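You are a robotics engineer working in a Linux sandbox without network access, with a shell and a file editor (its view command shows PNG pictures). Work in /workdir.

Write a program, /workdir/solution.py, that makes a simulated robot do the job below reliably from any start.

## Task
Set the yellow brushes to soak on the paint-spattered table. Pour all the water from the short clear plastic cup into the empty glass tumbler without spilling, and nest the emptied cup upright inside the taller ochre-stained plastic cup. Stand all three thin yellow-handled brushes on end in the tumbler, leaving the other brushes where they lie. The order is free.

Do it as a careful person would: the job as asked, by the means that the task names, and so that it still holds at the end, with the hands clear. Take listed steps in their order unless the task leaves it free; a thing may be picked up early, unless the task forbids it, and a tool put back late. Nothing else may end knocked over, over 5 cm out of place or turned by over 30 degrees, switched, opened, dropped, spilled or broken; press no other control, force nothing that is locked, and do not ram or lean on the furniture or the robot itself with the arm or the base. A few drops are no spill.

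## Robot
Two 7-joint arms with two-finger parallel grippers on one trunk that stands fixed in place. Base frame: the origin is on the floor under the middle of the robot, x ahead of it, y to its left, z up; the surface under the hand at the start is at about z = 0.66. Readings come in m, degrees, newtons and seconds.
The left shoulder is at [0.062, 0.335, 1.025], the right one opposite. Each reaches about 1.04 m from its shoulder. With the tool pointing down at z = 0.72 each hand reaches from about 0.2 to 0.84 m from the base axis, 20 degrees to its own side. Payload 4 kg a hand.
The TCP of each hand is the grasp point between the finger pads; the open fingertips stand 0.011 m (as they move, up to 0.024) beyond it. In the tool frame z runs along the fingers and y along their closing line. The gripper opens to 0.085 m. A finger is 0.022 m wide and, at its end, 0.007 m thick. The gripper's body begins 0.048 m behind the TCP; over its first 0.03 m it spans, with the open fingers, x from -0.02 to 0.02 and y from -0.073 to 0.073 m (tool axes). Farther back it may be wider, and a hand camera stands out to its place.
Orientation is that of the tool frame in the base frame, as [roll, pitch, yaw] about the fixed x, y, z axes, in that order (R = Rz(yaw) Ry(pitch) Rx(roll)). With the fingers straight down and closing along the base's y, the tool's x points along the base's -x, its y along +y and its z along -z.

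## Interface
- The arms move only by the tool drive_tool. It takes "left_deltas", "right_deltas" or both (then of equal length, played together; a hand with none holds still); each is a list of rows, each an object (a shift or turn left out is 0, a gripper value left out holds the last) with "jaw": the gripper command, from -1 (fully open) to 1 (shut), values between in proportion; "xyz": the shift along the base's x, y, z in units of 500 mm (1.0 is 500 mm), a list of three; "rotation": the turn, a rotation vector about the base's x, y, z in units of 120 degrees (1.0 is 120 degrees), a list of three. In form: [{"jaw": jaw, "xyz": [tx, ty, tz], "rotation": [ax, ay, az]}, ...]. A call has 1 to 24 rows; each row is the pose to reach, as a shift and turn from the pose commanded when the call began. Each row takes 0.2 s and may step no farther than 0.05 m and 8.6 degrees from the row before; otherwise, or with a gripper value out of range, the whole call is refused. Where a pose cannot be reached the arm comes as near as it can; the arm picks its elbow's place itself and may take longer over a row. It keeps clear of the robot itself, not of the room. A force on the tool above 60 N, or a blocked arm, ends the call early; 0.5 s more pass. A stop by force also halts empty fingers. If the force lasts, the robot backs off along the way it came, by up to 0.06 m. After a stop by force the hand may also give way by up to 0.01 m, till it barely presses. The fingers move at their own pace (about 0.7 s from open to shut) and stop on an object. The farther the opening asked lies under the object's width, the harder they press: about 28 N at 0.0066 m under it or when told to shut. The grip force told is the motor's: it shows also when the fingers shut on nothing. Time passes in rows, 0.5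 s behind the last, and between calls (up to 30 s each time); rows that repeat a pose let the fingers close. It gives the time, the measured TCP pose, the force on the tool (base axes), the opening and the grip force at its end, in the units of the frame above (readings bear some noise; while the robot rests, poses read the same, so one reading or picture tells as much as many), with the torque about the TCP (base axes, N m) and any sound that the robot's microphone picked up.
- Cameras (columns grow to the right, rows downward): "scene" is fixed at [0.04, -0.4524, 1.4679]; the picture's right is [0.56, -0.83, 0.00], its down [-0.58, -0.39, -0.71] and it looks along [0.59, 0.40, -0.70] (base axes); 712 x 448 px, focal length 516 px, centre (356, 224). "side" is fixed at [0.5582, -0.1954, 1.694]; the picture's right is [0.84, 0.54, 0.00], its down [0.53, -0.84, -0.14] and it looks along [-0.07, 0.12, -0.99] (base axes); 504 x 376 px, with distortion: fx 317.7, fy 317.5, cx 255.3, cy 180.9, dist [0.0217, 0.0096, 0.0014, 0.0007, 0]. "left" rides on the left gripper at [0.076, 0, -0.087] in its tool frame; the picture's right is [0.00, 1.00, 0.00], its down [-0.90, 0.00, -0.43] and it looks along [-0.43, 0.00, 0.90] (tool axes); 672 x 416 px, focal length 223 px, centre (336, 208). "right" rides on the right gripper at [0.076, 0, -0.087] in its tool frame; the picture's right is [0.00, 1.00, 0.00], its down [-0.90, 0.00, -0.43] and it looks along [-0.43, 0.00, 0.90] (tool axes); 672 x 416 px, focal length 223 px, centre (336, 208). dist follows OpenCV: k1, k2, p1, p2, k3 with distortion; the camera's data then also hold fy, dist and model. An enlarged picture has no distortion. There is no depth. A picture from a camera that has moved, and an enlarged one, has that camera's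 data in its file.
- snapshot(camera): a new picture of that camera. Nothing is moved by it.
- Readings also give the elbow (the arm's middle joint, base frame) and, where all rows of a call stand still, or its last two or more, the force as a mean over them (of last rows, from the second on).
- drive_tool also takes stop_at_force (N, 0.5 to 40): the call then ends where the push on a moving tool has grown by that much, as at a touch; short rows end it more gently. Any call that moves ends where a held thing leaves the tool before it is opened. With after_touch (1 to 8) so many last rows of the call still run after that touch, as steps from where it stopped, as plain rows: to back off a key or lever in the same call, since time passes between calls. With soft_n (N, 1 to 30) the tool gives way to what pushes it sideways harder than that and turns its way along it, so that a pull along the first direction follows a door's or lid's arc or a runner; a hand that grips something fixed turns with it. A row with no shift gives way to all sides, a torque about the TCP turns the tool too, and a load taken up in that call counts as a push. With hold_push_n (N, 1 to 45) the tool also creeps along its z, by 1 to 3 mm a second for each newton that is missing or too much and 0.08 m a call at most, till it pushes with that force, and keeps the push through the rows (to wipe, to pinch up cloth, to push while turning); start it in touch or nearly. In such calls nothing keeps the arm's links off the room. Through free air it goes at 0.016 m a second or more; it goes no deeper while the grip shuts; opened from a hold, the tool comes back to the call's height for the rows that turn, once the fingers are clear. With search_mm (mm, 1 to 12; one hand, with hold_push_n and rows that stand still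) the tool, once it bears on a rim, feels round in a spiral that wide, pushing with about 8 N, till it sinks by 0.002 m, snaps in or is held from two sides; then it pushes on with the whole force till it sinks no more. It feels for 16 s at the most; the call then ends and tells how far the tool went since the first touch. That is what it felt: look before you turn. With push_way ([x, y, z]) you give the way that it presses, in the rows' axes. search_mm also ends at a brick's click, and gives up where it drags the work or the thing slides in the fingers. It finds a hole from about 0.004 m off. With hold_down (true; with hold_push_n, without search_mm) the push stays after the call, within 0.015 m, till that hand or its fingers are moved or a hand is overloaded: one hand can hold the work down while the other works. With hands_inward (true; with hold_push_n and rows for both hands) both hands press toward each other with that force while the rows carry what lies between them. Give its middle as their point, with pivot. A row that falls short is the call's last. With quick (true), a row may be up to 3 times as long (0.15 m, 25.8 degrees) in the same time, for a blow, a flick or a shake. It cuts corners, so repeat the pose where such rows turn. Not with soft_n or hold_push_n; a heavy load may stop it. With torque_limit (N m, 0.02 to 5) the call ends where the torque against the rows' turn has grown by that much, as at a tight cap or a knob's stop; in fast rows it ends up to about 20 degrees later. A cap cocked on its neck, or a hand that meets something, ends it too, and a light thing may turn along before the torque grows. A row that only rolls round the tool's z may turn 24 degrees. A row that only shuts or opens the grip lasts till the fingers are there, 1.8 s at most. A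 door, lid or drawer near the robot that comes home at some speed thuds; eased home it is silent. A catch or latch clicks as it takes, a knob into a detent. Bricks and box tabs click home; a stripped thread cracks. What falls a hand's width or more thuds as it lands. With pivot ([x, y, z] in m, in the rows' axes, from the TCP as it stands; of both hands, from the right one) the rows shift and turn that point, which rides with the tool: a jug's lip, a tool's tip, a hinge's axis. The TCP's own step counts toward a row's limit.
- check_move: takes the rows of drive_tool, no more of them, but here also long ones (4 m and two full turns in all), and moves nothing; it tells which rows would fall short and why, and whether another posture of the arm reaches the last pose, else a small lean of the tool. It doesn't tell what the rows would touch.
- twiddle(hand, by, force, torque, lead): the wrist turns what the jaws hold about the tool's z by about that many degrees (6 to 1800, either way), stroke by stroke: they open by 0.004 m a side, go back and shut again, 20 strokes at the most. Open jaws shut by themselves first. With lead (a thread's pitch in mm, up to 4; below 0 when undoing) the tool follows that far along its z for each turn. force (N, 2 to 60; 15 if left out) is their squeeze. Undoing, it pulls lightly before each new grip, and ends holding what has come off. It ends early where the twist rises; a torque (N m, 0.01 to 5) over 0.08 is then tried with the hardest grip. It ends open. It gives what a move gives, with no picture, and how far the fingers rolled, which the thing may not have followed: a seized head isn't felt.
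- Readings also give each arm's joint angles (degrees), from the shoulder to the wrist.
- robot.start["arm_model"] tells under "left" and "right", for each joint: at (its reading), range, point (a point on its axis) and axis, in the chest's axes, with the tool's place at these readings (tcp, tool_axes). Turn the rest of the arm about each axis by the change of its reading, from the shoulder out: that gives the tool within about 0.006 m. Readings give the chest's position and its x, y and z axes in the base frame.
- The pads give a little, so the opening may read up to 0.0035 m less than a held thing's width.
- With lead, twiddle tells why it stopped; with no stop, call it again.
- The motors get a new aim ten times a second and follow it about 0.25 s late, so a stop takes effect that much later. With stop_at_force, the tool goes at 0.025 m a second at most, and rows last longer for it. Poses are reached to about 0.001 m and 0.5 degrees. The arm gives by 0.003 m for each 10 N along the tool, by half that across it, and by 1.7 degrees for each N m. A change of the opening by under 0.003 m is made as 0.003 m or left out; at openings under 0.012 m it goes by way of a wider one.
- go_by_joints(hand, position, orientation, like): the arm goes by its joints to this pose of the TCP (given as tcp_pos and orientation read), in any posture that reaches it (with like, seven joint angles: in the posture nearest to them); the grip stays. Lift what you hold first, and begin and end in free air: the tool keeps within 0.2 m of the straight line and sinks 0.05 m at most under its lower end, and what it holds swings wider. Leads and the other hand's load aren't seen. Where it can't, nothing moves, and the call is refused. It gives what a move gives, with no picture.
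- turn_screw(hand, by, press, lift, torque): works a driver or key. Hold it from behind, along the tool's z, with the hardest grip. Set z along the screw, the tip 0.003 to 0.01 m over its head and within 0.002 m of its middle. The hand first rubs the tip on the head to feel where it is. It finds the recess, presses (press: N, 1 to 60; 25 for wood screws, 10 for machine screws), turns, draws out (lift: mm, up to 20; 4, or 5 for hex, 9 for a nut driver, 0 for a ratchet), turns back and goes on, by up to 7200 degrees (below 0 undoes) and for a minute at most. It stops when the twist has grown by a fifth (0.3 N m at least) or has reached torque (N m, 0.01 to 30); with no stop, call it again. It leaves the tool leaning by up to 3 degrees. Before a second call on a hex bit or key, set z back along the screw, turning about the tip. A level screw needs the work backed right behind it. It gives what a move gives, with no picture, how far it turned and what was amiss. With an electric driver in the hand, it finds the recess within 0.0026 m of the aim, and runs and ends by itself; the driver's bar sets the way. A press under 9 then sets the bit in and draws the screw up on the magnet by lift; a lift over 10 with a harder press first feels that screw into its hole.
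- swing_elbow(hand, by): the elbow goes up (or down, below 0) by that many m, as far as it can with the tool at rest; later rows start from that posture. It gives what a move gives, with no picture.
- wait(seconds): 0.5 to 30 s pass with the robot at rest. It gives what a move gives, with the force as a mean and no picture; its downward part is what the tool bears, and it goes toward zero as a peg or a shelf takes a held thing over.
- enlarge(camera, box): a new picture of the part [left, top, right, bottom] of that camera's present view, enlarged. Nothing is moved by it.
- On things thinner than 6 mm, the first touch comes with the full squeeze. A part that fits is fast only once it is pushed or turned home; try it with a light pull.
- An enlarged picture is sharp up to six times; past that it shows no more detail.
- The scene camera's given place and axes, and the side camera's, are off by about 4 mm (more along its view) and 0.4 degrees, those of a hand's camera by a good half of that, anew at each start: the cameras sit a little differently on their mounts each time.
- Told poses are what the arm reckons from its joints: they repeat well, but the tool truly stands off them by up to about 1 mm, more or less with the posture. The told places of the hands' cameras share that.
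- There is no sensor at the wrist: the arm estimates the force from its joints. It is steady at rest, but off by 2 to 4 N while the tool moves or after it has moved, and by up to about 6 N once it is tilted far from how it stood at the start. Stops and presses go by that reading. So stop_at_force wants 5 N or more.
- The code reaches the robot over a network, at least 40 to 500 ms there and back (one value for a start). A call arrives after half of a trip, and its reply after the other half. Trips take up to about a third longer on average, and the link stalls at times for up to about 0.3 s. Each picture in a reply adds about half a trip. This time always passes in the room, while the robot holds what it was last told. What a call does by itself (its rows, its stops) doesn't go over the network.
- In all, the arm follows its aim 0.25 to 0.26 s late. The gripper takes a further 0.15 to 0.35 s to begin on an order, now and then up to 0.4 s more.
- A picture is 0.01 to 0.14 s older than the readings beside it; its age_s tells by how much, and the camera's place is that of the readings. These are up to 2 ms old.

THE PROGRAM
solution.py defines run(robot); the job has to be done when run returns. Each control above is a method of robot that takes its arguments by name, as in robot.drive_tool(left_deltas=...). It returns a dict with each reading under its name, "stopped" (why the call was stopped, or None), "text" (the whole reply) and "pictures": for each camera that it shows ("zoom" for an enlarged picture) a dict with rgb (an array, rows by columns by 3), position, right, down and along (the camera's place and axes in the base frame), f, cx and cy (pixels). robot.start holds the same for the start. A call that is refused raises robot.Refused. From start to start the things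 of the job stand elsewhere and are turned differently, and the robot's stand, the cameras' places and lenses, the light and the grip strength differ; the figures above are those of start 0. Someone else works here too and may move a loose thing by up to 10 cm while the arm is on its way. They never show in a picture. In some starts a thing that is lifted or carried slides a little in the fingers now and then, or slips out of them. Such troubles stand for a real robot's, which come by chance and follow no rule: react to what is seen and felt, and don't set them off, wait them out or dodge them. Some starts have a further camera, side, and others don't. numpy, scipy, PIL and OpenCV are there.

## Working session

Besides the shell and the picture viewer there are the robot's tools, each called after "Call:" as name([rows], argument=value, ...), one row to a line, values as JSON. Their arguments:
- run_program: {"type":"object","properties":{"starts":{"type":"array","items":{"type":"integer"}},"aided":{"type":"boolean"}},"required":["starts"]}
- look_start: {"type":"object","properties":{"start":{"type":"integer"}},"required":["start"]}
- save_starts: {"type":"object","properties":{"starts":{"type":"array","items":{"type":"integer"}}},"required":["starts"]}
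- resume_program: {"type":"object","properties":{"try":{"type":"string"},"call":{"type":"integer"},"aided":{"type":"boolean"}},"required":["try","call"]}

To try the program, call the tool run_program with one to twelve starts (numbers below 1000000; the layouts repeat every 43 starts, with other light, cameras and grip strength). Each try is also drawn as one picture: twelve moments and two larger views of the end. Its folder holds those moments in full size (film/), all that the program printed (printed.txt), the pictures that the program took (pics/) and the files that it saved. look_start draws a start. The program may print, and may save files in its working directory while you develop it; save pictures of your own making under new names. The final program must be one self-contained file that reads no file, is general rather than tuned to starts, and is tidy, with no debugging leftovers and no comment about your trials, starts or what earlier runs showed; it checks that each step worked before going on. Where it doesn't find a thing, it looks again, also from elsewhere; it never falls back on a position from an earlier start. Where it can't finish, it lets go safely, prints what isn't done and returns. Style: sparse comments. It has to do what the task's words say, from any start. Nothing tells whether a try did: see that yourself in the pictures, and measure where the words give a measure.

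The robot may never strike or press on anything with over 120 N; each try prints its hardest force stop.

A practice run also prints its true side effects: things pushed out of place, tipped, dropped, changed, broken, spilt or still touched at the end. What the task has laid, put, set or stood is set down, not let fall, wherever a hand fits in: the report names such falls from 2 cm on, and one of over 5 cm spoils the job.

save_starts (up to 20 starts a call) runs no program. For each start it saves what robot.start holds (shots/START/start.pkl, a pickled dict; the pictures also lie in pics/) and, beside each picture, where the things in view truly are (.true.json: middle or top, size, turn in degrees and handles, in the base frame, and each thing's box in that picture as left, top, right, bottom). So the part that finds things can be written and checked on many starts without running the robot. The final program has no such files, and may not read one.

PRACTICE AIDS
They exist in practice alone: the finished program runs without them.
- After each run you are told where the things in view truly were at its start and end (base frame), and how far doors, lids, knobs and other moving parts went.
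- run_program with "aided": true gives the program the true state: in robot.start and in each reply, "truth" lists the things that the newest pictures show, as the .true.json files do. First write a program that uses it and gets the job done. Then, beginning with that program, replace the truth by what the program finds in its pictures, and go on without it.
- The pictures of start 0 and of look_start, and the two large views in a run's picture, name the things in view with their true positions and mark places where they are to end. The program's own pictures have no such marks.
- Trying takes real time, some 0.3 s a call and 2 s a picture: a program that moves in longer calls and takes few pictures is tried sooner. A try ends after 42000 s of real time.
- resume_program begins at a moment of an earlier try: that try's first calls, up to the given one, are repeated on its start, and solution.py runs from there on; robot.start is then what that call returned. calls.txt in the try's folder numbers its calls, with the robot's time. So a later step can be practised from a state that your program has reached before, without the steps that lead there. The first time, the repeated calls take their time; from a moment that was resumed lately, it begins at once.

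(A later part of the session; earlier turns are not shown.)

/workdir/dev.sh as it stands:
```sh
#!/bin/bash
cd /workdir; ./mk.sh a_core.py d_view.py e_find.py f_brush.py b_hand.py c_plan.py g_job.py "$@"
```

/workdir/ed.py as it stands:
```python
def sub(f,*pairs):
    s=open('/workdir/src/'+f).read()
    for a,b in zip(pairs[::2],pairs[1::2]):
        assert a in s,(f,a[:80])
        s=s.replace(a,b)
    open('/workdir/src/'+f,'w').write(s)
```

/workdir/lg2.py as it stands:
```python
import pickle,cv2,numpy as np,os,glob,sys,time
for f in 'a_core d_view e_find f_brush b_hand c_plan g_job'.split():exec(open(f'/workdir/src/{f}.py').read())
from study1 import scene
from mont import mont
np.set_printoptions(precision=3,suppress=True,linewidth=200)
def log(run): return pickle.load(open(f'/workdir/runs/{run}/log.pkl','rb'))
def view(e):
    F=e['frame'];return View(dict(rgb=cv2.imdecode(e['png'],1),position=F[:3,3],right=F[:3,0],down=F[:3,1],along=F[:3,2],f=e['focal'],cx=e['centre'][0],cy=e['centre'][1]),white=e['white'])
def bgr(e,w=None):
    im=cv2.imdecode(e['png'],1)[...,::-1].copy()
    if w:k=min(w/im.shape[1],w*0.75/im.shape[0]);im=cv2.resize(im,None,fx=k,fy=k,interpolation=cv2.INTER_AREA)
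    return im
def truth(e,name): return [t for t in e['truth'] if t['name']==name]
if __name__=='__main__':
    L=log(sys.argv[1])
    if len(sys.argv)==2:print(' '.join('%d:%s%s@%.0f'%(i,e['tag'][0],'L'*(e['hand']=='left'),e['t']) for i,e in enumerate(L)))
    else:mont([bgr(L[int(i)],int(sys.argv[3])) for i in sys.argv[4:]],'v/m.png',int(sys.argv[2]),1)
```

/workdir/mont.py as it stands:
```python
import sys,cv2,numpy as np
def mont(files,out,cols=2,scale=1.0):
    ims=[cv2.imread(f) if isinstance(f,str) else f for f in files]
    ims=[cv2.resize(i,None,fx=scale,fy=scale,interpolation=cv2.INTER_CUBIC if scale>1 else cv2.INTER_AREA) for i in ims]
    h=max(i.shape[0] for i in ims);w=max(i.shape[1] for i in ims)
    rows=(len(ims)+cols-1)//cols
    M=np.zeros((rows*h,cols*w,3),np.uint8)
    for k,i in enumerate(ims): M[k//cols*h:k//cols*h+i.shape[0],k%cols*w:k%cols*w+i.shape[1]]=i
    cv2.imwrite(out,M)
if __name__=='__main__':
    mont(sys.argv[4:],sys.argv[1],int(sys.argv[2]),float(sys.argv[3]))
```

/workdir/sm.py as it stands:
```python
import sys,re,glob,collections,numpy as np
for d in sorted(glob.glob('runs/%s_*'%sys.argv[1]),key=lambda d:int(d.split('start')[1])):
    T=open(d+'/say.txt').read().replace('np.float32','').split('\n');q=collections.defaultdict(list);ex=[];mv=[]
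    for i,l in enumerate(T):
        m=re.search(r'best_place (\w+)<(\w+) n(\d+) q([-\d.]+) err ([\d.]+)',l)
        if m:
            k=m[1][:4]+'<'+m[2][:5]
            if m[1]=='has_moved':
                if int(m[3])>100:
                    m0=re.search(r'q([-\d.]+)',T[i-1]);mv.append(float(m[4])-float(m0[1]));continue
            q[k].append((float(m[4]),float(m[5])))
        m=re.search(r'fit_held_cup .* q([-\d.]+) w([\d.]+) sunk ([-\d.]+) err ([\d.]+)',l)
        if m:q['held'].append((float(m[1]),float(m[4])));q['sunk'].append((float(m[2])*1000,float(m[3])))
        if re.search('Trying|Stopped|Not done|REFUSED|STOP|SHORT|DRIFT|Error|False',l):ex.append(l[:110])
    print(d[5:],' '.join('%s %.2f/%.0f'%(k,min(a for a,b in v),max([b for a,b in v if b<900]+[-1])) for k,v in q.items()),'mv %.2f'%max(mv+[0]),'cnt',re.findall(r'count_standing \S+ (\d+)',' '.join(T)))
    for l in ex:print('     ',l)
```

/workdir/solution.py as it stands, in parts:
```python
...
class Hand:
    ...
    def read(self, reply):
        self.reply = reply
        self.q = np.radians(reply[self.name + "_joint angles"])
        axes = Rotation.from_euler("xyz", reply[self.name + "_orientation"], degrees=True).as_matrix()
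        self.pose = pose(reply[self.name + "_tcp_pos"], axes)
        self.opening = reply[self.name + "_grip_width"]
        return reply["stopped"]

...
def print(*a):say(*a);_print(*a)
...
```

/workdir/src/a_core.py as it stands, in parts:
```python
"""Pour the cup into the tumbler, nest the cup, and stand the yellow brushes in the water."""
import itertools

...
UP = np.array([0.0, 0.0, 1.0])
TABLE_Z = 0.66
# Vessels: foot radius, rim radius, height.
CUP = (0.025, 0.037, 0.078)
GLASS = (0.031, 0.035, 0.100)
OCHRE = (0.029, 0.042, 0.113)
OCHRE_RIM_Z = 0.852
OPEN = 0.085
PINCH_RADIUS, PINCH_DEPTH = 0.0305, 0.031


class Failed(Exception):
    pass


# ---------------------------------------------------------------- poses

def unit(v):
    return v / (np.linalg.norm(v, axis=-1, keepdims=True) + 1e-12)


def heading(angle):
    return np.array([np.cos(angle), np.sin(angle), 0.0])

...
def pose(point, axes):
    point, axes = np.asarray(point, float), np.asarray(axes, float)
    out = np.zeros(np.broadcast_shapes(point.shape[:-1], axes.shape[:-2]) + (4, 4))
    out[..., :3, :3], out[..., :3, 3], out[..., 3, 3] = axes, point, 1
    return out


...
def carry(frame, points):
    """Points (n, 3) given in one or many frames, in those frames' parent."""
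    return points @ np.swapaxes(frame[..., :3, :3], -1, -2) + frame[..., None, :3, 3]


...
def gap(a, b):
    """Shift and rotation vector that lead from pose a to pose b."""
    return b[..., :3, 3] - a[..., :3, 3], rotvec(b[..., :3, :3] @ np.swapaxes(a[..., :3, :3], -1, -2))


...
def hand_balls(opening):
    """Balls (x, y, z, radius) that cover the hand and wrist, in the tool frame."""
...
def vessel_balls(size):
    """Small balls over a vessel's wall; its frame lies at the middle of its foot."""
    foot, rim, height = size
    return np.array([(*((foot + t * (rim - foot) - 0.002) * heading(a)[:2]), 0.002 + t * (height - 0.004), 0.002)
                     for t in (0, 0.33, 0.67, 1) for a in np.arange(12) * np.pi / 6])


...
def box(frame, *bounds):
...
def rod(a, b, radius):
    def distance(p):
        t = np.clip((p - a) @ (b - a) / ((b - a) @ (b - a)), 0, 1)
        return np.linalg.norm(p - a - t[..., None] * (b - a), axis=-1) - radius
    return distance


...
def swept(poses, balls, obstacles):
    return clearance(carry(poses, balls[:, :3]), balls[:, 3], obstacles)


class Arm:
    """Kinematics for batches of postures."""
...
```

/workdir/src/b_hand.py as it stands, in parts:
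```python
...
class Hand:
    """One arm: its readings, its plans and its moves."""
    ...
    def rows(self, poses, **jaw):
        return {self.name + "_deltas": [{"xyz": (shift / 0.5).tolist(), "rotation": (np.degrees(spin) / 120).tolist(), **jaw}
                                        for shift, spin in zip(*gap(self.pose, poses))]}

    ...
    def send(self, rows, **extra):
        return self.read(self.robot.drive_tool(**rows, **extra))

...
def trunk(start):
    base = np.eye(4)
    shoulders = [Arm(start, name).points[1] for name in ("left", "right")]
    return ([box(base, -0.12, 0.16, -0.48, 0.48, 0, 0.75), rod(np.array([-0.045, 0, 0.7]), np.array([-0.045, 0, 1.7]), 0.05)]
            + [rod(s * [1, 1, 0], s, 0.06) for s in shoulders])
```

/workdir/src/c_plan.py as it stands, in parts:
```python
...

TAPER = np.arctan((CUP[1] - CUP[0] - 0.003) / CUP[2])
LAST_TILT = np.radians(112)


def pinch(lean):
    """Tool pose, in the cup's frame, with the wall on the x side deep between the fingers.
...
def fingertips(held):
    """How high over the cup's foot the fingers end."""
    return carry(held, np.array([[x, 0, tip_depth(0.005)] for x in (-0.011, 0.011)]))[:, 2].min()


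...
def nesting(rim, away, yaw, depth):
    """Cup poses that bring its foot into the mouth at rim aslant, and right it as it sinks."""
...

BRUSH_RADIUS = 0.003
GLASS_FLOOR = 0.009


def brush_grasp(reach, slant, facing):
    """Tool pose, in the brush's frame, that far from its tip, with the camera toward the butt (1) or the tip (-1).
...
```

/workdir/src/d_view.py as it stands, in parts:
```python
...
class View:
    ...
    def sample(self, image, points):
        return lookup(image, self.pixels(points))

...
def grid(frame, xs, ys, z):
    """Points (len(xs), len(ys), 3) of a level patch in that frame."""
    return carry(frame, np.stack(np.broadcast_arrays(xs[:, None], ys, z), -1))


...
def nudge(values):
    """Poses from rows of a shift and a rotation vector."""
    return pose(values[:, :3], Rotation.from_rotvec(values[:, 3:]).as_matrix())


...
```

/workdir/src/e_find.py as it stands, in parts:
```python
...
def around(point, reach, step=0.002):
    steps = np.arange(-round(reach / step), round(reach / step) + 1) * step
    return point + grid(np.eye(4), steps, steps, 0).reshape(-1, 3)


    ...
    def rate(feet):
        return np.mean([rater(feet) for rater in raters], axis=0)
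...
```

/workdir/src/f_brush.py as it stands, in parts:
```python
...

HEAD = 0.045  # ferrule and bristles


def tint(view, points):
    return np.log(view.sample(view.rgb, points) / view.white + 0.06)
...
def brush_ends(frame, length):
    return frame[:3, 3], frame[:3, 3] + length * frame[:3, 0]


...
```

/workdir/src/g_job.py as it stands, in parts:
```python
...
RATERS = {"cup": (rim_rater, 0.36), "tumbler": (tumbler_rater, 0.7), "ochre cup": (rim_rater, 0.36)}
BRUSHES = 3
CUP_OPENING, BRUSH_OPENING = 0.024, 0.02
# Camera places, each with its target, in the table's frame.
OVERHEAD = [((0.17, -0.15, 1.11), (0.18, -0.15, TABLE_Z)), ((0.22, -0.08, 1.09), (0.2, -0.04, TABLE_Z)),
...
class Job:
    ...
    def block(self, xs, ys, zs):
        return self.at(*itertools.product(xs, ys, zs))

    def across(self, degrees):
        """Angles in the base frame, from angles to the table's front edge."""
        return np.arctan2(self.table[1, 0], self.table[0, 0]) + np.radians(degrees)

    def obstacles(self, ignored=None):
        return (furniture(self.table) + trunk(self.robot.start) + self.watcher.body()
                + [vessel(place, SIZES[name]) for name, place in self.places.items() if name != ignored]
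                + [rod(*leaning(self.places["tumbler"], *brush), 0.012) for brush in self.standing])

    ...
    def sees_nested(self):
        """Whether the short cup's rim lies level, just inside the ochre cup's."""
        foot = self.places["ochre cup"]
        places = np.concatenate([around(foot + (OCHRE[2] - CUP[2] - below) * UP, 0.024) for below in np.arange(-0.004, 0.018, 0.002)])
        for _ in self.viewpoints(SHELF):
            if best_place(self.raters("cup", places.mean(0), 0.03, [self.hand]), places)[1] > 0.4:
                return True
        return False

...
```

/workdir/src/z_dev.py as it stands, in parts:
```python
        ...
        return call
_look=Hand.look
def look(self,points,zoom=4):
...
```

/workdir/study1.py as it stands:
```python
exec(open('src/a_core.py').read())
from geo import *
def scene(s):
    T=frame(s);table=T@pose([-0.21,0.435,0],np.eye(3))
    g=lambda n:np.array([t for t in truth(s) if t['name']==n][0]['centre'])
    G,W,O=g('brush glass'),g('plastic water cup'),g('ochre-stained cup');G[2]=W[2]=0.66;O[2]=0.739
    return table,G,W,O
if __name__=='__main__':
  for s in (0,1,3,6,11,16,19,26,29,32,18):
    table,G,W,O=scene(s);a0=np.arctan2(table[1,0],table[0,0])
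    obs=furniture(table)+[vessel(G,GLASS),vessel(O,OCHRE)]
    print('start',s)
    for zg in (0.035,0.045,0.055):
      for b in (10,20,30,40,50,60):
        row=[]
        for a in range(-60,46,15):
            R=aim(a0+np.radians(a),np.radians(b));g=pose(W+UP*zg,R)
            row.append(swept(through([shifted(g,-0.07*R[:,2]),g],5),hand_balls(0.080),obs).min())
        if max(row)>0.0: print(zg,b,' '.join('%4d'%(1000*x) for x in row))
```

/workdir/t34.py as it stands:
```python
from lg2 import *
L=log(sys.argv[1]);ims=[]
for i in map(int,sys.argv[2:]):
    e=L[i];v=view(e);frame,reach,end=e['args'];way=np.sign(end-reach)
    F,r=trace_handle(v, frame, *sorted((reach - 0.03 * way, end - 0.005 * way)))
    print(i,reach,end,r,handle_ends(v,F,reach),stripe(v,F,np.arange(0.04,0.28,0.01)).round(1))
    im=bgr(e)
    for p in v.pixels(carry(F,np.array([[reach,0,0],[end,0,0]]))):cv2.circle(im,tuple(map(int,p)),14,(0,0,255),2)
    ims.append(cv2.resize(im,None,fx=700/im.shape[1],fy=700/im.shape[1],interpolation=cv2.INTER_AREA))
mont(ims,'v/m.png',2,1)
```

Call:
run_program(starts=[15,19,20,22,23,24], aided=true)

```text
start 15: the program ran to its end; ended at 443 s after 266 calls; force stops 0; side effects: none; picture: runs/023_start15/film.png
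truly, at the start (base frame, m): plastic water cup middle [0.63, -0.081, 0.699], turned 56.0 degrees; brush glass middle [0.525, -0.03, 0.71], turned -170.0 degrees; ochre-stained cup middle [0.675, -0.315, 0.796], turned -135.0 degrees; fine brush middle [0.359, -0.09, 0.663], turned 46.0 degrees; fine brush middle [0.407, -0.138, 0.663], turned -135.0 degrees; fine brush middle [0.406, -0.168, 0.663], turned -136.0 degrees; waterfall panel middle [0.536, -0.487, 1.274], turned -135.0 degrees; pale lily slat middle [0.636, 0.296, 0.981], turned -45.0 degrees; grape slat middle [0.699, 0.233, 0.98], turned -45.0 degrees; square-headed lily slat middle [0.576, 0.356, 0.982], turned -45.0 degrees; coppered lily slat middle [0.518, 0.413, 0.979], turned -45.0 degrees; dark green pot lid middle [0.512, -0.402, 0.736], turned -137.0 degrees; red ochre pot lid middle [0.554, -0.36, 0.736], turned -134.0 degrees; round painted panel middle [0.434, -0.598, 0.82], turned -135.0 degrees; fine brush middle [0.591, -0.347, 0.742], turned 50.0 degrees; burnt umber pot lid middle [0.554, -0.444, 0.736], turned -134.0 degrees
truly, at the end (base frame, m): plastic water cup middle [0.675, -0.314, 0.805], turned 21.0 degrees; brush glass middle [0.525, -0.03, 0.71], turned -170.0 degrees; ochre-stained cup middle [0.676, -0.315, 0.796], turned -135.0 degrees; fine brush middle [0.566, -0.04, 0.782], turned 170.0 degrees; fine brush middle [0.539, -0.01, 0.754], turned -113.0 degrees; fine brush middle [0.536, -0.036, 0.746], turned 144.0 degrees; grape slat middle [0.699, 0.233, 0.98], turned -45.0 degrees; square-headed lily slat middle [0.576, 0.356, 0.982], turned -45.0 degrees; fine brush middle [0.709, -0.181, 0.849], turned 32.0 degrees; pale lily slat middle [0.636, 0.296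, 0.981], turned -45.0 degrees; oval painted panel middle [0.798, -0.223, 1.15], turned -135.0 degrees; picture card middle [0.747, -0.155, 0.845], turned -135.0 degrees; coppered lily slat middle [0.518, 0.413, 0.979], turned -45.0 degrees; water lily slat middle [0.462, 0.469, 0.979], turned -45.0 degrees; wicker basket middle [0.745, -0.163, 0.792], turned -133.0 degrees; fine brush middle [0.801, -0.2, 0.849], turned 44.0 degrees
Trying again: a brush isn't where it was
Trying again: stopped in row 6 (right hand): the held thing left the tool; the commanded pose is now the measured one
Done: pouring the water
Done: nesting the cup
Done: standing the brushes

start 19: the program ran to its end; ended at 401 s after 218 calls; force stops 0; side effects: none; picture: runs/023_start19/film.png
truly, at the start (base frame, m): plastic water cup middle [0.612, -0.184, 0.699], turned -140.0 degrees; brush glass middle [0.559, -0.106, 0.71], turned -135.0 degrees; ochre-stained cup middle [0.675, -0.385, 0.796], turned -135.0 degrees; fine brush middle [0.368, -0.155, 0.663], turned -135.0 degrees; fine brush middle [0.437, -0.195, 0.663], turned 31.0 degrees; fine brush middle [0.453, -0.254, 0.663], turned -135.0 degrees; waterfall panel middle [0.536, -0.557, 1.274], turned -135.0 degrees; pale lily slat middle [0.636, 0.225, 0.981], turned -45.0 degrees; square-headed lily slat middle [0.576, 0.285, 0.982], turned -45.0 degrees; grape slat middle [0.699, 0.163, 0.98], turned -45.0 degrees; coppered lily slat middle [0.518, 0.343, 0.979], turned -45.0 degrees; water lily slat middle [0.462, 0.399, 0.979], turned -45.0 degrees; oval painted panel middle [0.798, -0.294, 1.15], turned -135.0 degrees; round painted panel middle [0.434, -0.669, 0.82], turned -135.0 degrees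; dark green pot lid middle [0.512, -0.472, 0.736], turned -137.0 degrees; red ochre pot lid middle [0.554, -0.43, 0.736], turned -134.0 degrees
truly, at the end (base frame, m): plastic water cup middle [0.675, -0.385, 0.8], turned 165.0 degrees; brush glass middle [0.559, -0.106, 0.71], turned -135.0 degrees; ochre-stained cup middle [0.675, -0.385, 0.796], turned -135.0 degrees; fine brush middle [0.576, -0.068, 0.782], turned -111.0 degrees; fine brush middle [0.579, -0.121, 0.754], turned 161.0 degrees; fine brush middle [0.558, -0.126, 0.744], turned 116.0 degrees; oval painted panel middle [0.798, -0.294, 1.15], turned -135.0 degrees; fine brush middle [0.709, -0.252, 0.849], turned 32.0 degrees; grape slat middle [0.699, 0.163, 0.98], turned -45.0 degrees; picture card middle [0.747, -0.226, 0.845], turned -135.0 degrees; pale lily slat middle [0.636, 0.225, 0.981], turned -45.0 degrees; square-headed lily slat middle [0.576, 0.285, 0.982], turned -45.0 degrees; fine brush middle [0.801, -0.271, 0.849], turned 44.0 degrees; wicker basket middle [0.745, -0.234, 0.792], turned -133.0 degrees; coppered lily slat middle [0.518, 0.343, 0.979], turned -45.0 degrees; dark blue pot lid middle [0.692, -0.292, 0.736], turned -137.0 degrees
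Done: pouring the water
Done: nesting the cup
Done: standing the brushes

start 20: the program ran to its end; ended at 359 s after 213 calls; force stops 0; side effects: none; picture: runs/023_start20/film.png
truly, at the start (base frame, m): plastic water cup middle [0.614, -0.104, 0.699], turned -154.0 degrees; brush glass middle [0.536, -0.025, 0.71], turned -7.0 degrees; ochre-stained cup middle [0.675, -0.315, 0.796], turned -135.0 degrees; fine brush middle [0.368, -0.085, 0.663], turned -135.0 degrees; fine brush middle [0.407, -0.148, 0.663], turned -146.0 degrees; fine brush middle [0.455, -0.165, 0.663], turned -142.0 degrees; pale lily slat middle [0.636, 0.296, 0.981], turned -45.0 degrees; square-headed lily slat middle [0.576, 0.356, 0.982], turned -45.0 degrees; grape slat middle [0.699, 0.233, 0.98], turned -45.0 degrees; waterfall panel middle [0.536, -0.487, 1.274], turned -135.0 degrees; coppered lily slat middle [0.518, 0.413, 0.979], turned -45.0 degrees; water lily slat middle [0.462, 0.469, 0.979], turned -45.0 degrees; paint rag middle [0.558, 0.086, 0.678], its own corners [[0.489, 0.134, 0.658], [0.566, 0.02, 0.662], [0.615, 0.035, 0.664], [0.547, 0.151, 0.661]], 35% lying open; oval painted panel middle [0.798, -0.223, 1.15], turned -135.0 degrees; fine brush middle [0.709, -0.181, 0.849], turned 32.0 degrees; dark green pot lid middle [0.512, -0.402, 0.736], turned -137.0 degrees
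truly, at the end (base frame, m): plastic water cup middle [0.675, -0.315, 0.8], turned -165.0 degrees; brush glass middle [0.536, -0.025, 0.71], turned -7.0 degrees; ochre-stained cup middle [0.675, -0.315, 0.796], turned -135.0 degrees; fine brush middle [0.578, -0.031, 0.783], turned 167.0 degrees; fine brush middle [0.553, -0.009, 0.754], turned -149.0 degrees; fine brush middle [0.538, -0.027, 0.751], turned 142.0 degrees; grape slat middle [0.699, 0.233, 0.98], turned -45.0 degrees; square-headed lily slat middle [0.576, 0.356, 0.982], turned -45.0 degrees; fine brush middle [0.709, -0.181, 0.849], turned 32.0 degrees; pale lily slat middle [0.636, 0.296, 0.981], turned -45.0 degrees; oval painted panel middle [0.798, -0.223, 1.15], turned -135.0 degrees; picture card middle [0.747, -0.156, 0.845], turned -135.0 degrees; coppered lily slat middle [0.518, 0.413, 0.979], turned -45.0 degrees; water lily slat middle [0.462, 0.469, 0.979], turned -45.0 degrees; wicker basket middle [0.745, -0.163, 0.792], turned -133.0 degrees; fine brush middle [0.801, -0.2, 0.849], turned 44.0 degrees
Done: pouring the water
Done: nesting the cup
Done: standing the brushes

start 22: the program ran to its end; ended at 426 s after 242 calls; force stops 0; side effects: none; picture: runs/023_start22/film.png
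truly, at the start (base frame, m): plastic water cup middle [0.593, -0.257, 0.699], turned 129.0 degrees; brush glass middle [0.508, -0.161, 0.71], turned 114.0 degrees; ochre-stained cup middle [0.675, -0.456, 0.796], turned -135.0 degrees; fine brush middle [0.391, -0.169, 0.663], turned 40.0 degrees; fine brush middle [0.368, -0.252, 0.663], turned 48.0 degrees; fine brush middle [0.447, -0.308, 0.663], turned -126.0 degrees; waterfall panel middle [0.536, -0.628, 1.274], turned -135.0 degrees; pale lily slat middle [0.636, 0.154, 0.981], turned -45.0 degrees; grape slat middle [0.699, 0.092, 0.98], turned -45.0 degrees; square-headed lily slat middle [0.576, 0.215, 0.982], turned -45.0 degrees; coppered lily slat middle [0.518, 0.272, 0.979], turned -45.0 degrees; dark green pot lid middle [0.512, -0.543, 0.736], turned -137.0 degrees; round painted panel middle [0.434, -0.74, 0.82], turned -135.0 degrees; red ochre pot lid middle [0.554, -0.501, 0.736], turned -134.0 degrees; burnt umber pot lid middle [0.554, -0.586, 0.736], turned -134.0 degrees; water lily slat middle [0.462, 0.328, 0.979], turned -45.0 degrees
truly, at the end (base frame, m): plastic water cup middle [0.675, -0.457, 0.808], turned 65.0 degrees; brush glass middle [0.508, -0.161, 0.71], turned 114.0 degrees; ochre-stained cup middle [0.675, -0.456, 0.796], turned -135.0 degrees; fine brush middle [0.52, -0.121, 0.782], turned -104.0 degrees; fine brush middle [0.533, -0.166, 0.755], turned -168.0 degrees; fine brush middle [0.517, -0.177, 0.744], turned 143.0 degrees; oval painted panel middle [0.798, -0.365, 1.15], turned -135.0 degrees; fine brush middle [0.709, -0.323, 0.849], turned 32.0 degrees; grape slat middle [0.699, 0.092, 0.98], turned -45.0 degrees; picture card middle [0.747, -0.297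, 0.845], turned -135.0 degrees; square-headed lily slat middle [0.576, 0.215, 0.982], turned -45.0 degrees; pale lily slat middle [0.636, 0.154, 0.981], turned -45.0 degrees; coppered lily slat middle [0.518, 0.272, 0.979], turned -45.0 degrees; fine brush middle [0.801, -0.342, 0.849], turned 44.0 degrees; wicker basket middle [0.745, -0.304, 0.792], turned -133.0 degrees; water lily slat middle [0.462, 0.328, 0.979], turned -45.0 degrees
Trying again: a brush isn't where it was
Done: pouring the water
Done: nesting the cup
Done: standing the brushes

start 23: the program ran to its end; ended at 399 s after 258 calls; force stops 0; side effects: none; picture: runs/023_start23/film.png
truly, at the start (base frame, m): plastic water cup middle [0.622, -0.127, 0.699], turned -135.0 degrees; brush glass middle [0.559, -0.035, 0.71], turned -135.0 degrees; ochre-stained cup middle [0.675, -0.315, 0.796], turned -135.0 degrees; fine brush middle [0.402, -0.067, 0.663], turned 35.0 degrees; fine brush middle [0.407, -0.138, 0.663], turned -135.0 degrees; fine brush middle [0.477, -0.211, 0.663], turned -174.0 degrees; waterfall panel middle [0.536, -0.487, 1.274], turned -135.0 degrees; oval painted panel middle [0.798, -0.223, 1.15], turned -135.0 degrees; grape slat middle [0.699, 0.233, 0.98], turned -45.0 degrees; dark green pot lid middle [0.512, -0.402, 0.736], turned -137.0 degrees; pale lily slat middle [0.636, 0.296, 0.981], turned -45.0 degrees; red ochre pot lid middle [0.554, -0.36, 0.736], turned -134.0 degrees; fine brush middle [0.591, -0.347, 0.742], turned 50.0 degrees; fine brush middle [0.709, -0.181, 0.849], turned 32.0 degrees; violet pot lid middle [0.596, -0.318, 0.736], turned -136.0 degrees; fine brush middle [0.601, -0.399, 0.742], turned 51.0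 degrees
truly, at the end (base frame, m): plastic water cup middle [0.675, -0.314, 0.8], turned -136.0 degrees; brush glass middle [0.559, -0.035, 0.71], turned -135.0 degrees; ochre-stained cup middle [0.675, -0.314, 0.796], turned -136.0 degrees; fine brush middle [0.589, -0.006, 0.782], turned -131.0 degrees; fine brush middle [0.578, -0.05, 0.754], turned 159.0 degrees; fine brush middle [0.568, -0.044, 0.745], turned 144.0 degrees; square-headed lily slat middle [0.576, 0.356, 0.982], turned -45.0 degrees; oval painted panel middle [0.798, -0.223, 1.15], turned -135.0 degrees; fine brush middle [0.709, -0.181, 0.849], turned 32.0 degrees; coppered lily slat middle [0.518, 0.413, 0.979], turned -45.0 degrees; grape slat middle [0.699, 0.233, 0.98], turned -45.0 degrees; pale lily slat middle [0.636, 0.296, 0.981], turned -45.0 degrees; picture card middle [0.747, -0.155, 0.845], turned -135.0 degrees; water lily slat middle [0.462, 0.469, 0.979], turned -45.0 degrees; fine brush middle [0.801, -0.2, 0.849], turned 44.0 degrees; wicker basket middle [0.745, -0.163, 0.792], turned -133.0 degrees
Trying again: a brush isn't where it was
Trying again: a brush isn't where it was
Done: pouring the water
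Done: nesting the cup
Done: standing the brushes

start 24: the program ran to its end; ended at 413 s after 236 calls; force stops 0; side effects: none; picture: runs/023_start24/film.png
truly, at the start (base frame, m): plastic water cup middle [0.587, -0.163, 0.699], turned -135.0 degrees; brush glass middle [0.523, -0.071, 0.71], turned -135.0 degrees; ochre-stained cup middle [0.64, -0.35, 0.796], turned -135.0 degrees; fine brush middle [0.341, -0.133, 0.663], turned 53.0 degrees; fine brush middle [0.404, -0.187, 0.663], turned 41.0 degrees; fine brush middle [0.453, -0.234, 0.663], turned -119.0 degrees; waterfall panel middle [0.5, -0.522, 1.274], turned -135.0 degrees; pale lily slat middle [0.601, 0.261, 0.981], turned -45.0 degrees; square-headed lily slat middle [0.541, 0.321, 0.982], turned -45.0 degrees; oval painted panel middle [0.763, -0.259, 1.15], turned -135.0 degrees; grape slat middle [0.663, 0.198, 0.98], turned -45.0 degrees; coppered lily slat middle [0.483, 0.378, 0.979], turned -45.0 degrees; round painted panel middle [0.399, -0.634, 0.82], turned -135.0 degrees; dark green pot lid middle [0.476, -0.437, 0.736], turned -137.0 degrees; red ochre pot lid middle [0.518, -0.395, 0.736], turned -134.0 degrees; burnt umber pot lid middle [0.519, -0.48, 0.736], turned -134.0 degrees
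truly, at the end (base frame, m): plastic water cup middle [0.64, -0.35, 0.8], turned -165.0 degrees; brush glass middle [0.523, -0.071, 0.71], turned -135.0 degrees; ochre-stained cup middle [0.64, -0.35, 0.796], turned -135.0 degrees; fine brush middle [0.565, -0.075, 0.782], turned 173.0 degrees; fine brush middle [0.54, -0.065, 0.757], turned -159.0 degrees; fine brush middle [0.516, -0.091, 0.746], turned 111.0 degrees; grape slat middle [0.663, 0.198, 0.98], turned -45.0 degrees; fine brush middle [0.674, -0.217, 0.849], turned 32.0 degrees; pale lily slat middle [0.601, 0.261, 0.981], turned -45.0 degrees; oval painted panel middle [0.763, -0.259, 1.15], turned -135.0 degrees; picture card middle [0.711, -0.191, 0.845], turned -135.0 degrees; square-headed lily slat middle [0.541, 0.321, 0.982], turned -45.0 degrees; coppered lily slat middle [0.483, 0.378, 0.979], turned -45.0 degrees; wicker basket middle [0.71, -0.198, 0.792], turned -133.0 degrees; fine brush middle [0.766, -0.235, 0.849], turned 44.0 degrees; paint rag middle [0.523, 0.051, 0.678], its own corners [[0.453, 0.099, 0.658], [0.531, -0.016, 0.662], [0.58, 0.0, 0.664], [0.511, 0.116, 0.661]], 35% lying open
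Trying again: a brush isn't where it was
Done: pouring the water
Done: nesting the cup
Done: standing the brushes
```

```bash
cd /workdir; python3 sm.py 023 | cut -c1-230; python3 mv.py 023; cat mv.py
```

```text
023_start15 loca<prepa 0.60/2 loca<pick_ 0.60/2 pick<empty 0.53/1 has_<pick_ 1.07/1 held 0.36/4 sunk 6.90/1 has_<bring 1.07/1 has_<nest 0.51/2 sees<do_cu 0.64/2 has_<surve 0.84/1 has_<stand 0.83/1 mv 0.00 cnt ['4']
      188 confirm 0.192 0.125 False
      190 Trying again: a brush isn't where it was
      304 STOP drive_tool stopped in row 6 (right hand): the held thing left the tool; the commanded pose is now the
      310 Trying again: stopped in row 6 (right hand): the held thing left the tool; the commanded pose is now the m
023_start19 loca<prepa 0.53/1 loca<pick_ 0.54/1 pick<empty 0.57/1 has_<pick_ 1.22/2 held 0.46/3 sunk 8.40/-0 has_<bring 1.06/2 has_<nest 0.46/3 sees<do_cu 0.65/4 has_<surve 0.94/3 has_<stand 0.96/3 mv 0.00 cnt ['3']
      126 REFUSED go_by_joints it found no way there; nothing moved
      345 REFUSED go_by_joints it found no way there; nothing moved
023_start20 loca<prepa 0.58/2 loca<pick_ 0.59/2 pick<empty 0.55/2 has_<pick_ 1.26/2 held 0.38/3 sunk 7.90/3 has_<bring 1.22/2 has_<nest 0.52/2 sees<do_cu 0.63/3 has_<surve 1.06/2 has_<stand 1.07/2 mv 0.00 cnt ['3']
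023_start22 loca<prepa 0.56/2 loca<pick_ 0.56/1 pick<empty 0.53/0 has_<pick_ 1.30/2 held 0.39/4 sunk 8.40/2 has_<bring 1.21/1 has_<nest 0.50/1 sees<do_cu 0.64/3 has_<surve 0.99/2 has_<stand 1.02/2 mv 0.00 cnt ['3']
      345 confirm 0.168 0.125 False
      347 Trying again: a brush isn't where it was
023_start23 loca<prepa 0.61/2 loca<pick_ 0.61/1 pick<empty 0.55/0 has_<pick_ 1.17/3 held 0.35/3 sunk 7.90/-0 has_<bring 1.08/3 has_<nest 0.53/1 sees<do_cu 0.64/5 has_<surve 0.75/3 has_<stand 0.78/3 mv 0.00 cnt ['3']
      179 confirm 0.266 0.170 False
      180 Trying again: a brush isn't where it was
      320 confirm 0.045 0.125 False
      322 Trying again: a brush isn't where it was
      368 REFUSED go_by_joints it found no way there; nothing moved
023_start24 loca<prepa 0.47/2 loca<pick_ 0.48/1 pick<empty 0.55/1 has_<pick_ 1.17/2 held 0.43/2 sunk 8.00/0 has_<bring 1.06/2 has_<nest 0.41/3 sees<do_cu 0.65/4 has_<surve 0.89/2 has_<stand 0.70/3 mv 0.00 cnt ['4']
      200 confirm 0.259 0.170 False
      202 Trying again: a brush isn't where it was
023_start15 fine brush 0.193 ('confirm_brush', 185.7) ('confirm_brush', 188.4) [0.    0.066] yaw -135.0 -135.0
023_start22 fine brush 0.168 ('confirm_brush', 342.2) ('confirm_brush', 345.0) [-0.063  0.002] yaw -126.0 -127.0
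023_start23 fine brush 0.168 ('confirm_brush', 317.2) ('confirm_brush', 319.6) [0.052 0.072] yaw -174.0 180.0
023_start24 fine brush 0.26 ('confirm_brush', 197.2) ('confirm_brush', 199.7) [0.028 0.012] yaw 53.0 52.0
from lg2 import *
for d in sorted(glob.glob('runs/%s_*'%sys.argv[1])):
    last={}
    for e in log(d[5:]):
        for t in e['truth']:
            if t['name'] in('plastic water cup','brush glass','ochre-stained cup') or t['name']=='fine brush' and t['size'][0] in(0.26,0.193,0.168):
                k=(t['name'],t['size'][0] if t['name']=='fine brush' else '');c=np.array(t['centre'])
                if k in last and np.linalg.norm(c-last[k][0])>0.006 and abs(c[2]-last[k][0][2])<0.002 and (c[2]<0.715 or 'ochre' in k[0]):print(d[5:],*k,last[k][1],(e['tag'][0],e['t']),(c-last[k][0])[:2],'yaw',last[k][2],t['yaw'])
                last[k]=(c,(e['tag'][0],e['t']),t['yaw'])
```

```bash
cd /workdir && grep -v "begin\|has_moved\|fit_held" runs/023_start23/say.txt | cut -c1-170 | sed -n 8,16p; python3 lg2.py 023_start23 | cut -c500-700; python3 t34.py 023_start23 34 38
```

```text
147 find_brushes survey<next_brush [((0.191), 2.1), ((0.167), 2.3), ((0.266), 3.2)]
179 confirm 0.266 0.170 False
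180 Trying again: a brush isn't where it was
184 find_brushes survey<next_brush [((0.191), 2.1), ((0.168), 2.3), ((0.266), 3.6)]
210 confirm 0.266 0.170 1.0
213 confirm 0.266 0.170 -0.3
247 find_brushes survey<next_brush [((0.192), 2.4), ((0.168), 2.6), ((0.27), 61.0)]
268 confirm 0.192 0.125 -0.5
271 confirm 0.192 0.125 -0.6
44 31:has_movedL@147 32:surveyL@147 33:survey@147 34:confirm_brush@179 35:has_movedL@184 36:surveyL@184 37:survey@184 38:confirm_brush@210 39:confirm_brush@213 40:has_movedL@234 41:has_movedL@247 42:su
34 0.16999999999999998 0.266 0.98904836 (np.float64(0.12999999999999998), np.float64(0.289)) [ 0.   0.   0.   0.   0.   0.   0.   0.   0.   0.5  1.   1.   1.   1.   1.   1.   1.   1.   1.   1.   1.   1.   0.4 -0. ]
38 0.16999999999999998 0.266 0.98773694 (np.float64(0.12999999999999998), np.float64(0.289)) [ 0.   0.   0.   0.   0.   0.   0.   0.   0.   0.6  1.   1.   1.   1.   1.   1.   1.   1.   1.   1.   1.   1.   0.4 -0.1]
```

View /workdir/v/m.png

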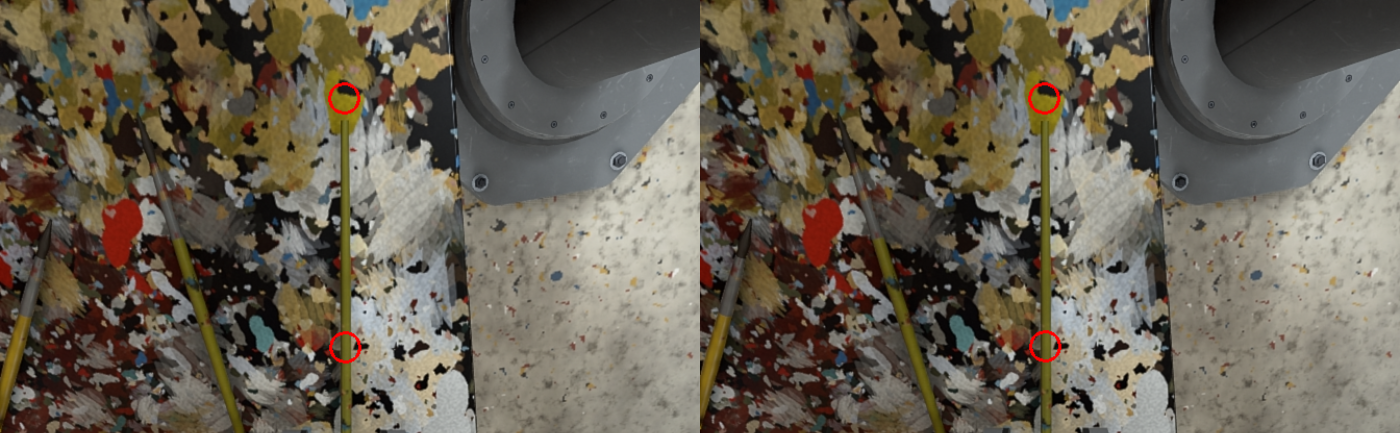

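```bash
cd /workdir && cp -r src src_bak1 && cat mk.sh && awk 'length>120{print FILENAME":"FNR": "$0}' src/[a-g]_*.py; ./dev.sh; python3 - <<'E'
import ast,re,collections
s=open('/workdir/solution.py').read();t=ast.parse(s)
names=collections.Counter(re.findall(r'[A-Za-z_]\w*',s))
for n in ast.walk(t):
    if isinstance(n,(ast.FunctionDef,ast.ClassDef)) and names[n.name]<2:print('unused def',n.name)
    if isinstance(n,ast.Attribute) and isinstance(n.ctx,ast.Store) and names[n.attr]<2:print('unused attr',n.attr)
    if isinstance(n,ast.FunctionDef):
        st={x.id for x in ast.walk(n) if isinstance(x,ast.Name) and isinstance(x.ctx,ast.Store)}|{a.arg for a in n.args.args}
        ld={x.id for x in ast.walk(n) if isinstance(x,ast.Name) and isinstance(x.ctx,ast.Load)}
        if st-ld-{'_','self'}:print(n.name,st-ld-{'_','self'})
for n in t.body:
    if isinstance(n,ast.Assign):
        for x in ast.walk(n.targets[0]):
            if isinstance(x,ast.Name) and names[x.id]<2:print('unused const',x.id)
print(len(s.split('\n')), 'reply' , re.findall(r'.*\.reply.*',s))
E
```

```text
#!/bin/bash
cd /workdir/src; cat "$@" > ../solution.py; python3 -m py_compile ../solution.py
src/b_hand.py:154:         return {self.name + "_deltas": [{"xyz": (shift / 0.5).tolist(), "rotation": (np.degrees(spin) / 120).tolist(), **jaw}
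src/b_hand.py:167:         """Follows the poses with eased rows of at most step metres and spin degrees. Tells why it stopped, if it did."""
src/b_hand.py:179:             poses = pose(path[k, :3, 3] + t * shifts[k], Rotation.from_rotvec(t * spins[k]).as_matrix() @ path[k, :3, :3])
src/b_hand.py:200:     return ([box(base, -0.12, 0.16, -0.48, 0.48, 0, 0.75), rod(np.array([-0.045, 0, 0.7]), np.array([-0.045, 0, 1.7]), 0.05)]
src/d_view.py:39:         ridges = np.dstack([xx - yy, 2 * xy, xx + yy]) / (np.sqrt(2 * xx ** 2 + 4 * xy ** 2 + 2 * yy ** 2) + 0.03)[..., None]
src/e_find.py:28:         return view.sample(darkest, carry(frames, np.c_[radii * np.cos(angles), radii * np.sin(angles), shares * height]))
src/e_find.py:59:         values = np.vstack([best, np.repeat(best, 30, 0) + shrink * np.multiply(spread, random.normal(size=(1200, len(spread))))])
src/e_find.py:74:         odd = 0.003 * ((values / spread) ** 2).sum(1) + 100 * np.abs(values[:, 2] - np.clip(values[:, 2], -slide, 0.002))
src/f_brush.py:28:     steps = np.array([(0, y, 0, 0, 0, a) for y in np.arange(-0.005, 0.0051, 0.0005) for a in np.radians(np.arange(-3, 3.1, 0.3))])
src/f_brush.py:70:         if any(np.sum(rod(*brush_ends(*brush), 0.006)(grid(frame, np.linspace(-0.05, 0.05, 10), np.zeros(1), 0)) < 0) > 3 for brush in brushes):
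src/f_brush.py:91:     """Whether a brush that seems to lie on the table points at the tumbler's floor, from its mouth or from behind it."""
src/g_job.py:210:         ways = np.array([[*np.linspace(foot, rise, 4)[1:], *np.linspace(rise, foot + self.table[:3, :3] @ (x, y, 0.115), 4)[1:]]
src/g_job.py:223:             free = np.minimum(swept(down, hand_balls(CUP_OPENING), obstacles).min(1), swept(up, hand_balls(0.008), obstacles).min(1))
src/g_job.py:257:         self.sunk = max(0, fingertips(self.held) - fingertips(self.pinched)) if hand.opening > 0.0042 else PINCH_DEPTH - 0.005
src/g_job.py:290:             return nesting(self.places["ochre cup"] + OCHRE[2] * UP, self.across(90), yaw, fingertips(self.held) - 0.0055)
src/g_job.py:294:             free = min(swept(cups @ self.held, hand_balls(0.006), obstacles).min(), swept(cups, vessel_balls(CUP), obstacles).min() + 0.004)
src/g_job.py:316:         places = np.concatenate([around(foot + (OCHRE[2] - CUP[2] - below) * UP, 0.024) for below in np.arange(-0.004, 0.018, 0.002)])
src/g_job.py:381:                     cost = 10 * abs(slant) + 30 * abs(reach - 0.128) - facing - 100 * free + 10 * (free < 0) - 150 * length
src/g_job.py:464:     for done, part in ((job.poured, "pouring the water"), (job.nested, "nesting the cup"), (job.soaking, "standing the brushes")):
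unused def run
1319 reply ['        self.reply = reply']
```

```bash
cd /workdir && python3 - <<'E'
from ed import sub
sub('a_core.py','''"""Pour the cup into the tumbler, nest the cup, and stand the yellow brushes in the water."""
''','''"""Pours the cup into the tumbler, nests the cup, and stands the yellow brushes in the water, bristles down.

All places come from the two hand cameras. Lengths are in metres, angles in radians, and poses are 4 x 4 matrices.
"""
''','''TABLE_Z = 0.66
# Vessels: foot radius, rim radius, height.
CUP = (0.025, 0.037, 0.078)
GLASS = (0.031, 0.035, 0.100)
OCHRE = (0.029, 0.042, 0.113)
OCHRE_RIM_Z = 0.852
OPEN = 0.085
PINCH_RADIUS, PINCH_DEPTH = 0.0305, 0.031


class Failed(Exception):
    pass
''','''TABLE_Z = 0.66

# Vessels: foot radius, rim radius, height.
CUP = (0.025, 0.037, 0.078)
GLASS = (0.031, 0.035, 0.100)
OCHRE = (0.029, 0.042, 0.113)
GLASS_FLOOR = 0.009
OCHRE_RIM_Z = 0.852
TAPER = np.arctan((CUP[1] - CUP[0] - 0.003) / CUP[2])
LAST_TILT = np.radians(112)

BRUSHES = 3
BRUSH_RADIUS = 0.003
HEAD = 0.045  # bristles and ferrule

OPEN, CUP_OPENING, BRUSH_OPENING = 0.085, 0.024, 0.02
PINCH_RADIUS, PINCH_DEPTH = 0.0305, 0.031


class Failed(Exception):
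    """A step didn't work."""
''')
sub('c_plan.py','''TAPER = np.arctan((CUP[1] - CUP[0] - 0.003) / CUP[2])
LAST_TILT = np.radians(112)


''','','''BRUSH_RADIUS = 0.003
GLASS_FLOOR = 0.009


''','')
sub('f_brush.py','''HEAD = 0.045  # ferrule and bristles


''','','''    steps = np.array([(0, y, 0, 0, 0, a) for y in np.arange(-0.005, 0.0051, 0.0005) for a in np.radians(np.arange(-3, 3.1, 0.3))])
''','''    steps = np.array([(0, shift, 0, 0, 0, angle) for shift in np.linspace(-0.005, 0.005, 21)
                      for angle in np.radians(np.linspace(-3, 3, 21))])
''','''        if any(np.sum(rod(*brush_ends(*brush), 0.006)(grid(frame, np.linspace(-0.05, 0.05, 10), np.zeros(1), 0)) < 0) > 3 for brush in brushes):
            continue
''','''        points = carry(frame, np.linspace([-0.05, 0, 0], [0.05, 0, 0], 10))
        if any(np.sum(rod(*brush_ends(*brush), 0.006)(points) < 0) > 3 for brush in brushes):
            continue
''','''points at the tumbler's floor, from its mouth or from behind it."""''','''points at the tumbler's floor, from its mouth or beyond."""''')
sub('b_hand.py','''        return {self.name + "_deltas": [{"xyz": (shift / 0.5).tolist(), "rotation": (np.degrees(spin) / 120).tolist(), **jaw}
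                                        for shift, spin in zip(*gap(self.pose, poses))]}
''','''        rows = [{"xyz": (shift / 0.5).tolist(), "rotation": (np.degrees(spin) / 120).tolist(), **jaw}
                for shift, spin in zip(*gap(self.pose, poses))]
        return {self.name + "_deltas": rows}
''','''"""Follows the poses with eased rows of at most step metres and spin degrees. Tells why it stopped, if it did."""''',
'''"""Follows the poses in eased rows of at most step metres and spin degrees. Tells why it stopped, if so."""''',
'''            poses = pose(path[k, :3, 3] + t * shifts[k], Rotation.from_rotvec(t * spins[k]).as_matrix() @ path[k, :3, :3])
            stop = self.send(self.rows(poses), **extra)
''','''            axes = Rotation.from_rotvec(t * spins[k]).as_matrix() @ path[k, :3, :3]
            stop = self.send(self.rows(pose(path[k, :3, 3] + t * shifts[k], axes)), **extra)
''','''    base = np.eye(4)
    shoulders = [Arm(start, name).points[1] for name in ("left", "right")]
    return ([box(base, -0.12, 0.16, -0.48, 0.48, 0, 0.75), rod(np.array([-0.045, 0, 0.7]), np.array([-0.045, 0, 1.7]), 0.05)]
            + [rod(s * [1, 1, 0], s, 0.06) for s in shoulders])
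''','''    """The robot's stand, mast and shoulder posts as obstacles."""
    shoulders = [Arm(start, name).points[1] for name in ("left", "right")]
    return [box(np.eye(4), -0.12, 0.16, -0.48, 0.48, 0, 0.75),
            rod(np.array([-0.045, 0, 0.7]), np.array([-0.045, 0, 1.7]), 0.05),
            *(rod(shoulder * [1, 1, 0], shoulder, 0.06) for shoulder in shoulders)]
''','''        self.reply = reply
''','')
sub('d_view.py','''        ridges = np.dstack([xx - yy, 2 * xy, xx + yy]) / (np.sqrt(2 * xx ** 2 + 4 * xy ** 2 + 2 * yy ** 2) + 0.03)[..., None]
''','''        ridges = np.dstack([xx - yy, 2 * xy, xx + yy])
        ridges /= np.linalg.norm(ridges, axis=2, keepdims=True) + 0.03
''')
sub('e_find.py','''        return view.sample(darkest, carry(frames, np.c_[radii * np.cos(angles), radii * np.sin(angles), shares * height]))
''','''        points = np.c_[radii * np.cos(angles), radii * np.sin(angles), shares * height]
        return view.sample(darkest, carry(frames, points))
''','''        values = np.vstack([best, np.repeat(best, 30, 0) + shrink * np.multiply(spread, random.normal(size=(1200, len(spread))))])
''','''        values = np.vstack([best, np.repeat(best, 30, 0) + shrink * spread * random.normal(size=(1200, len(spread)))])
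''','''        odd = 0.003 * ((values / spread) ** 2).sum(1) + 100 * np.abs(values[:, 2] - np.clip(values[:, 2], -slide, 0.002))
        return rate(carry(frame @ nudge(values), rim)) - odd
''','''        excess = np.abs(values[:, 2] - np.clip(values[:, 2], -slide, 0.002))
        return rate(carry(frame @ nudge(values), rim)) - 0.003 * ((values / spread) ** 2).sum(1) - 100 * excess
''')
sub('g_job.py','''BRUSHES = 3
CUP_OPENING, BRUSH_OPENING = 0.024, 0.02
''','','''        ways = np.array([[*np.linspace(foot, rise, 4)[1:], *np.linspace(rise, foot + self.table[:3, :3] @ (x, y, 0.115), 4)[1:]]
                         for x, y in itertools.product((0, -0.02, 0.02), (0.03, 0.015, 0))])
''','''        tops = foot + self.block((0, -0.02, 0.02), (0.03, 0.015, 0), [0.115]) - self.table[:3, 3]
        ways = np.array([[*np.linspace(foot, rise, 4)[1:], *np.linspace(rise, top, 4)[1:]] for top in tops])
''','''            free = np.minimum(swept(down, hand_balls(CUP_OPENING), obstacles).min(1), swept(up, hand_balls(0.008), obstacles).min(1))
''','''            free = np.minimum(swept(down, hand_balls(CUP_OPENING), obstacles).min(1),
                              swept(up, hand_balls(0.008), obstacles).min(1))
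''','''        self.sunk = max(0, fingertips(self.held) - fingertips(self.pinched)) if hand.opening > 0.0042 else PINCH_DEPTH - 0.005
''','''        hanging = hand.opening < 0.0042
        self.sunk = PINCH_DEPTH - 0.005 if hanging else max(0, fingertips(self.held) - fingertips(self.pinched))
''','''            return nesting(self.places["ochre cup"] + OCHRE[2] * UP, self.across(90), yaw, fingertips(self.held) - 0.0055)
        obstacles''','''            mouth = self.places["ochre cup"] + OCHRE[2] * UP
            return nesting(mouth, self.across(90), yaw, fingertips(self.held) - 0.0055)

        obstacles''','''            free = min(swept(cups @ self.held, hand_balls(0.006), obstacles).min(), swept(cups, vessel_balls(CUP), obstacles).min() + 0.004)
''','''            free = min(swept(cups @ self.held, hand_balls(0.006), obstacles).min(),
                       swept(cups, vessel_balls(CUP), obstacles).min() + 0.004)
''','''        foot = self.places["ochre cup"]
        places = np.concatenate([around(foot + (OCHRE[2] - CUP[2] - below) * UP, 0.024) for below in np.arange(-0.004, 0.018, 0.002)])
''','''        flush = self.places["ochre cup"] + (OCHRE[2] - CUP[2]) * UP
        places = np.concatenate([around(flush - below * UP, 0.024) for below in np.arange(-0.004, 0.018, 0.002)])
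''','''                    cost = 10 * abs(slant) + 30 * abs(reach - 0.128) - facing - 100 * free + 10 * (free < 0) - 150 * length
                    cost += 50''','''                    cost = 10 * abs(slant) + 30 * abs(reach - 0.128) - facing - 150 * length
                    cost += 10 * (free < 0) - 100 * free
                    cost += 50''','''    for done, part in ((job.poured, "pouring the water"), (job.nested, "nesting the cup"), (job.soaking, "standing the brushes")):
''','''    parts = {"pouring the water": job.poured, "nesting the cup": job.nested, "standing the brushes": job.soaking}
    for part, done in parts.items():
''')
sub('z_dev.py','''_look=Hand.look''','''_read=Hand.read
def read(self,reply):self.reply=reply;return _read(self,reply)
Hand.read=read
_look=Hand.look''')
E
./dev.sh; awk 'length>120{print FNR": "$0}' solution.py; wc -l solution.py; grep -n "#" solution.py | cut -c1-130; python3 -c "import solution"; grep -n reply mock.py sim.py | head
```

```text
1329 solution.py
15:# Vessels: foot radius, rim radius, height.
26:HEAD = 0.045  # bristles and ferrule
36:# ---------------------------------------------------------------- poses
92:# ---------------------------------------------------------------- shapes
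162:        box(table, -0.005, 0.51, -0.48, -0.342, 0, 0.695),  # trays
163:        box(table, 0, 0.51, -0.48, -0.352, 0, 0.746),  # paint pots
164:        box(table, 0.286, 0.446, -0.44, -0.315, 0.739, 0.845),  # basket
165:        box(table, 0.256, 0.49, -0.455, -0.292, 0.842, 0.848),  # card
166:        rod(at(0.217, -0.34, 0.849), at(0.44, -0.39, 0.849), 0.005),  # brush on the card
167:        box(table, 0.365, 0.49, -0.145, 0.02, 0, 0.708),  # rag
168:        vessel(at(0.479, -0.145, TABLE_Z), (0.058, 0.058, 0.075)),  # mug
169:        box(table, -2, 2, -1, -0.479, 0, 3),  # wall
170:        box(table, -0.32, 0.19, -1, -0.44, 0.965, 3),  # panels
173:        rod(at(-0.045, -0.235, 0.5), at(-0.094, -0.404, 1.19), 0.025),  # maulstick
174:        box(table, 0.53, 1, -1, 2, 0, 0.77),  # easel
177:        box(table, -2, -0.46, -1, 0.7, 0, 0.9),  # workbench
246:# ---------------------------------------------------------------- pictures
409:# ---------------------------------------------------------------- vessels
487:# ---------------------------------------------------------------- brushes
600:# ---------------------------------------------------------------- moving
802:# ---------------------------------------------------------------- the cup's motions
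836:# ---------------------------------------------------------------- the brushes' motions
862:# ---------------------------------------------------------------- the job
866:# Camera places, each with its target, in the table's frame.
881:        self.places = {}  # feet of the vessels that stand
882:        self.standing = []  # (way, length) of the brushes in the tumbler
883:        self.doubted = []  # tips of the brushes that seemed to have been moved
884:        self.repeats = 0  # how often the present step has failed again
885:        self.held = None  # the tool's pose in the frame of what it holds
886:        self.pinched = None  # that pose as the cup was taken
887:        self.trail = []  # tool poses on the way that the held thing came
891:    # ------------------------------------------------------------ seeing
998:    # ------------------------------------------------------------ holding
1041:    # ------------------------------------------------------------ the cup
1109:        # The pads close up as the bead slides toward their ends.
1194:    # ------------------------------------------------------------ the brushes
```

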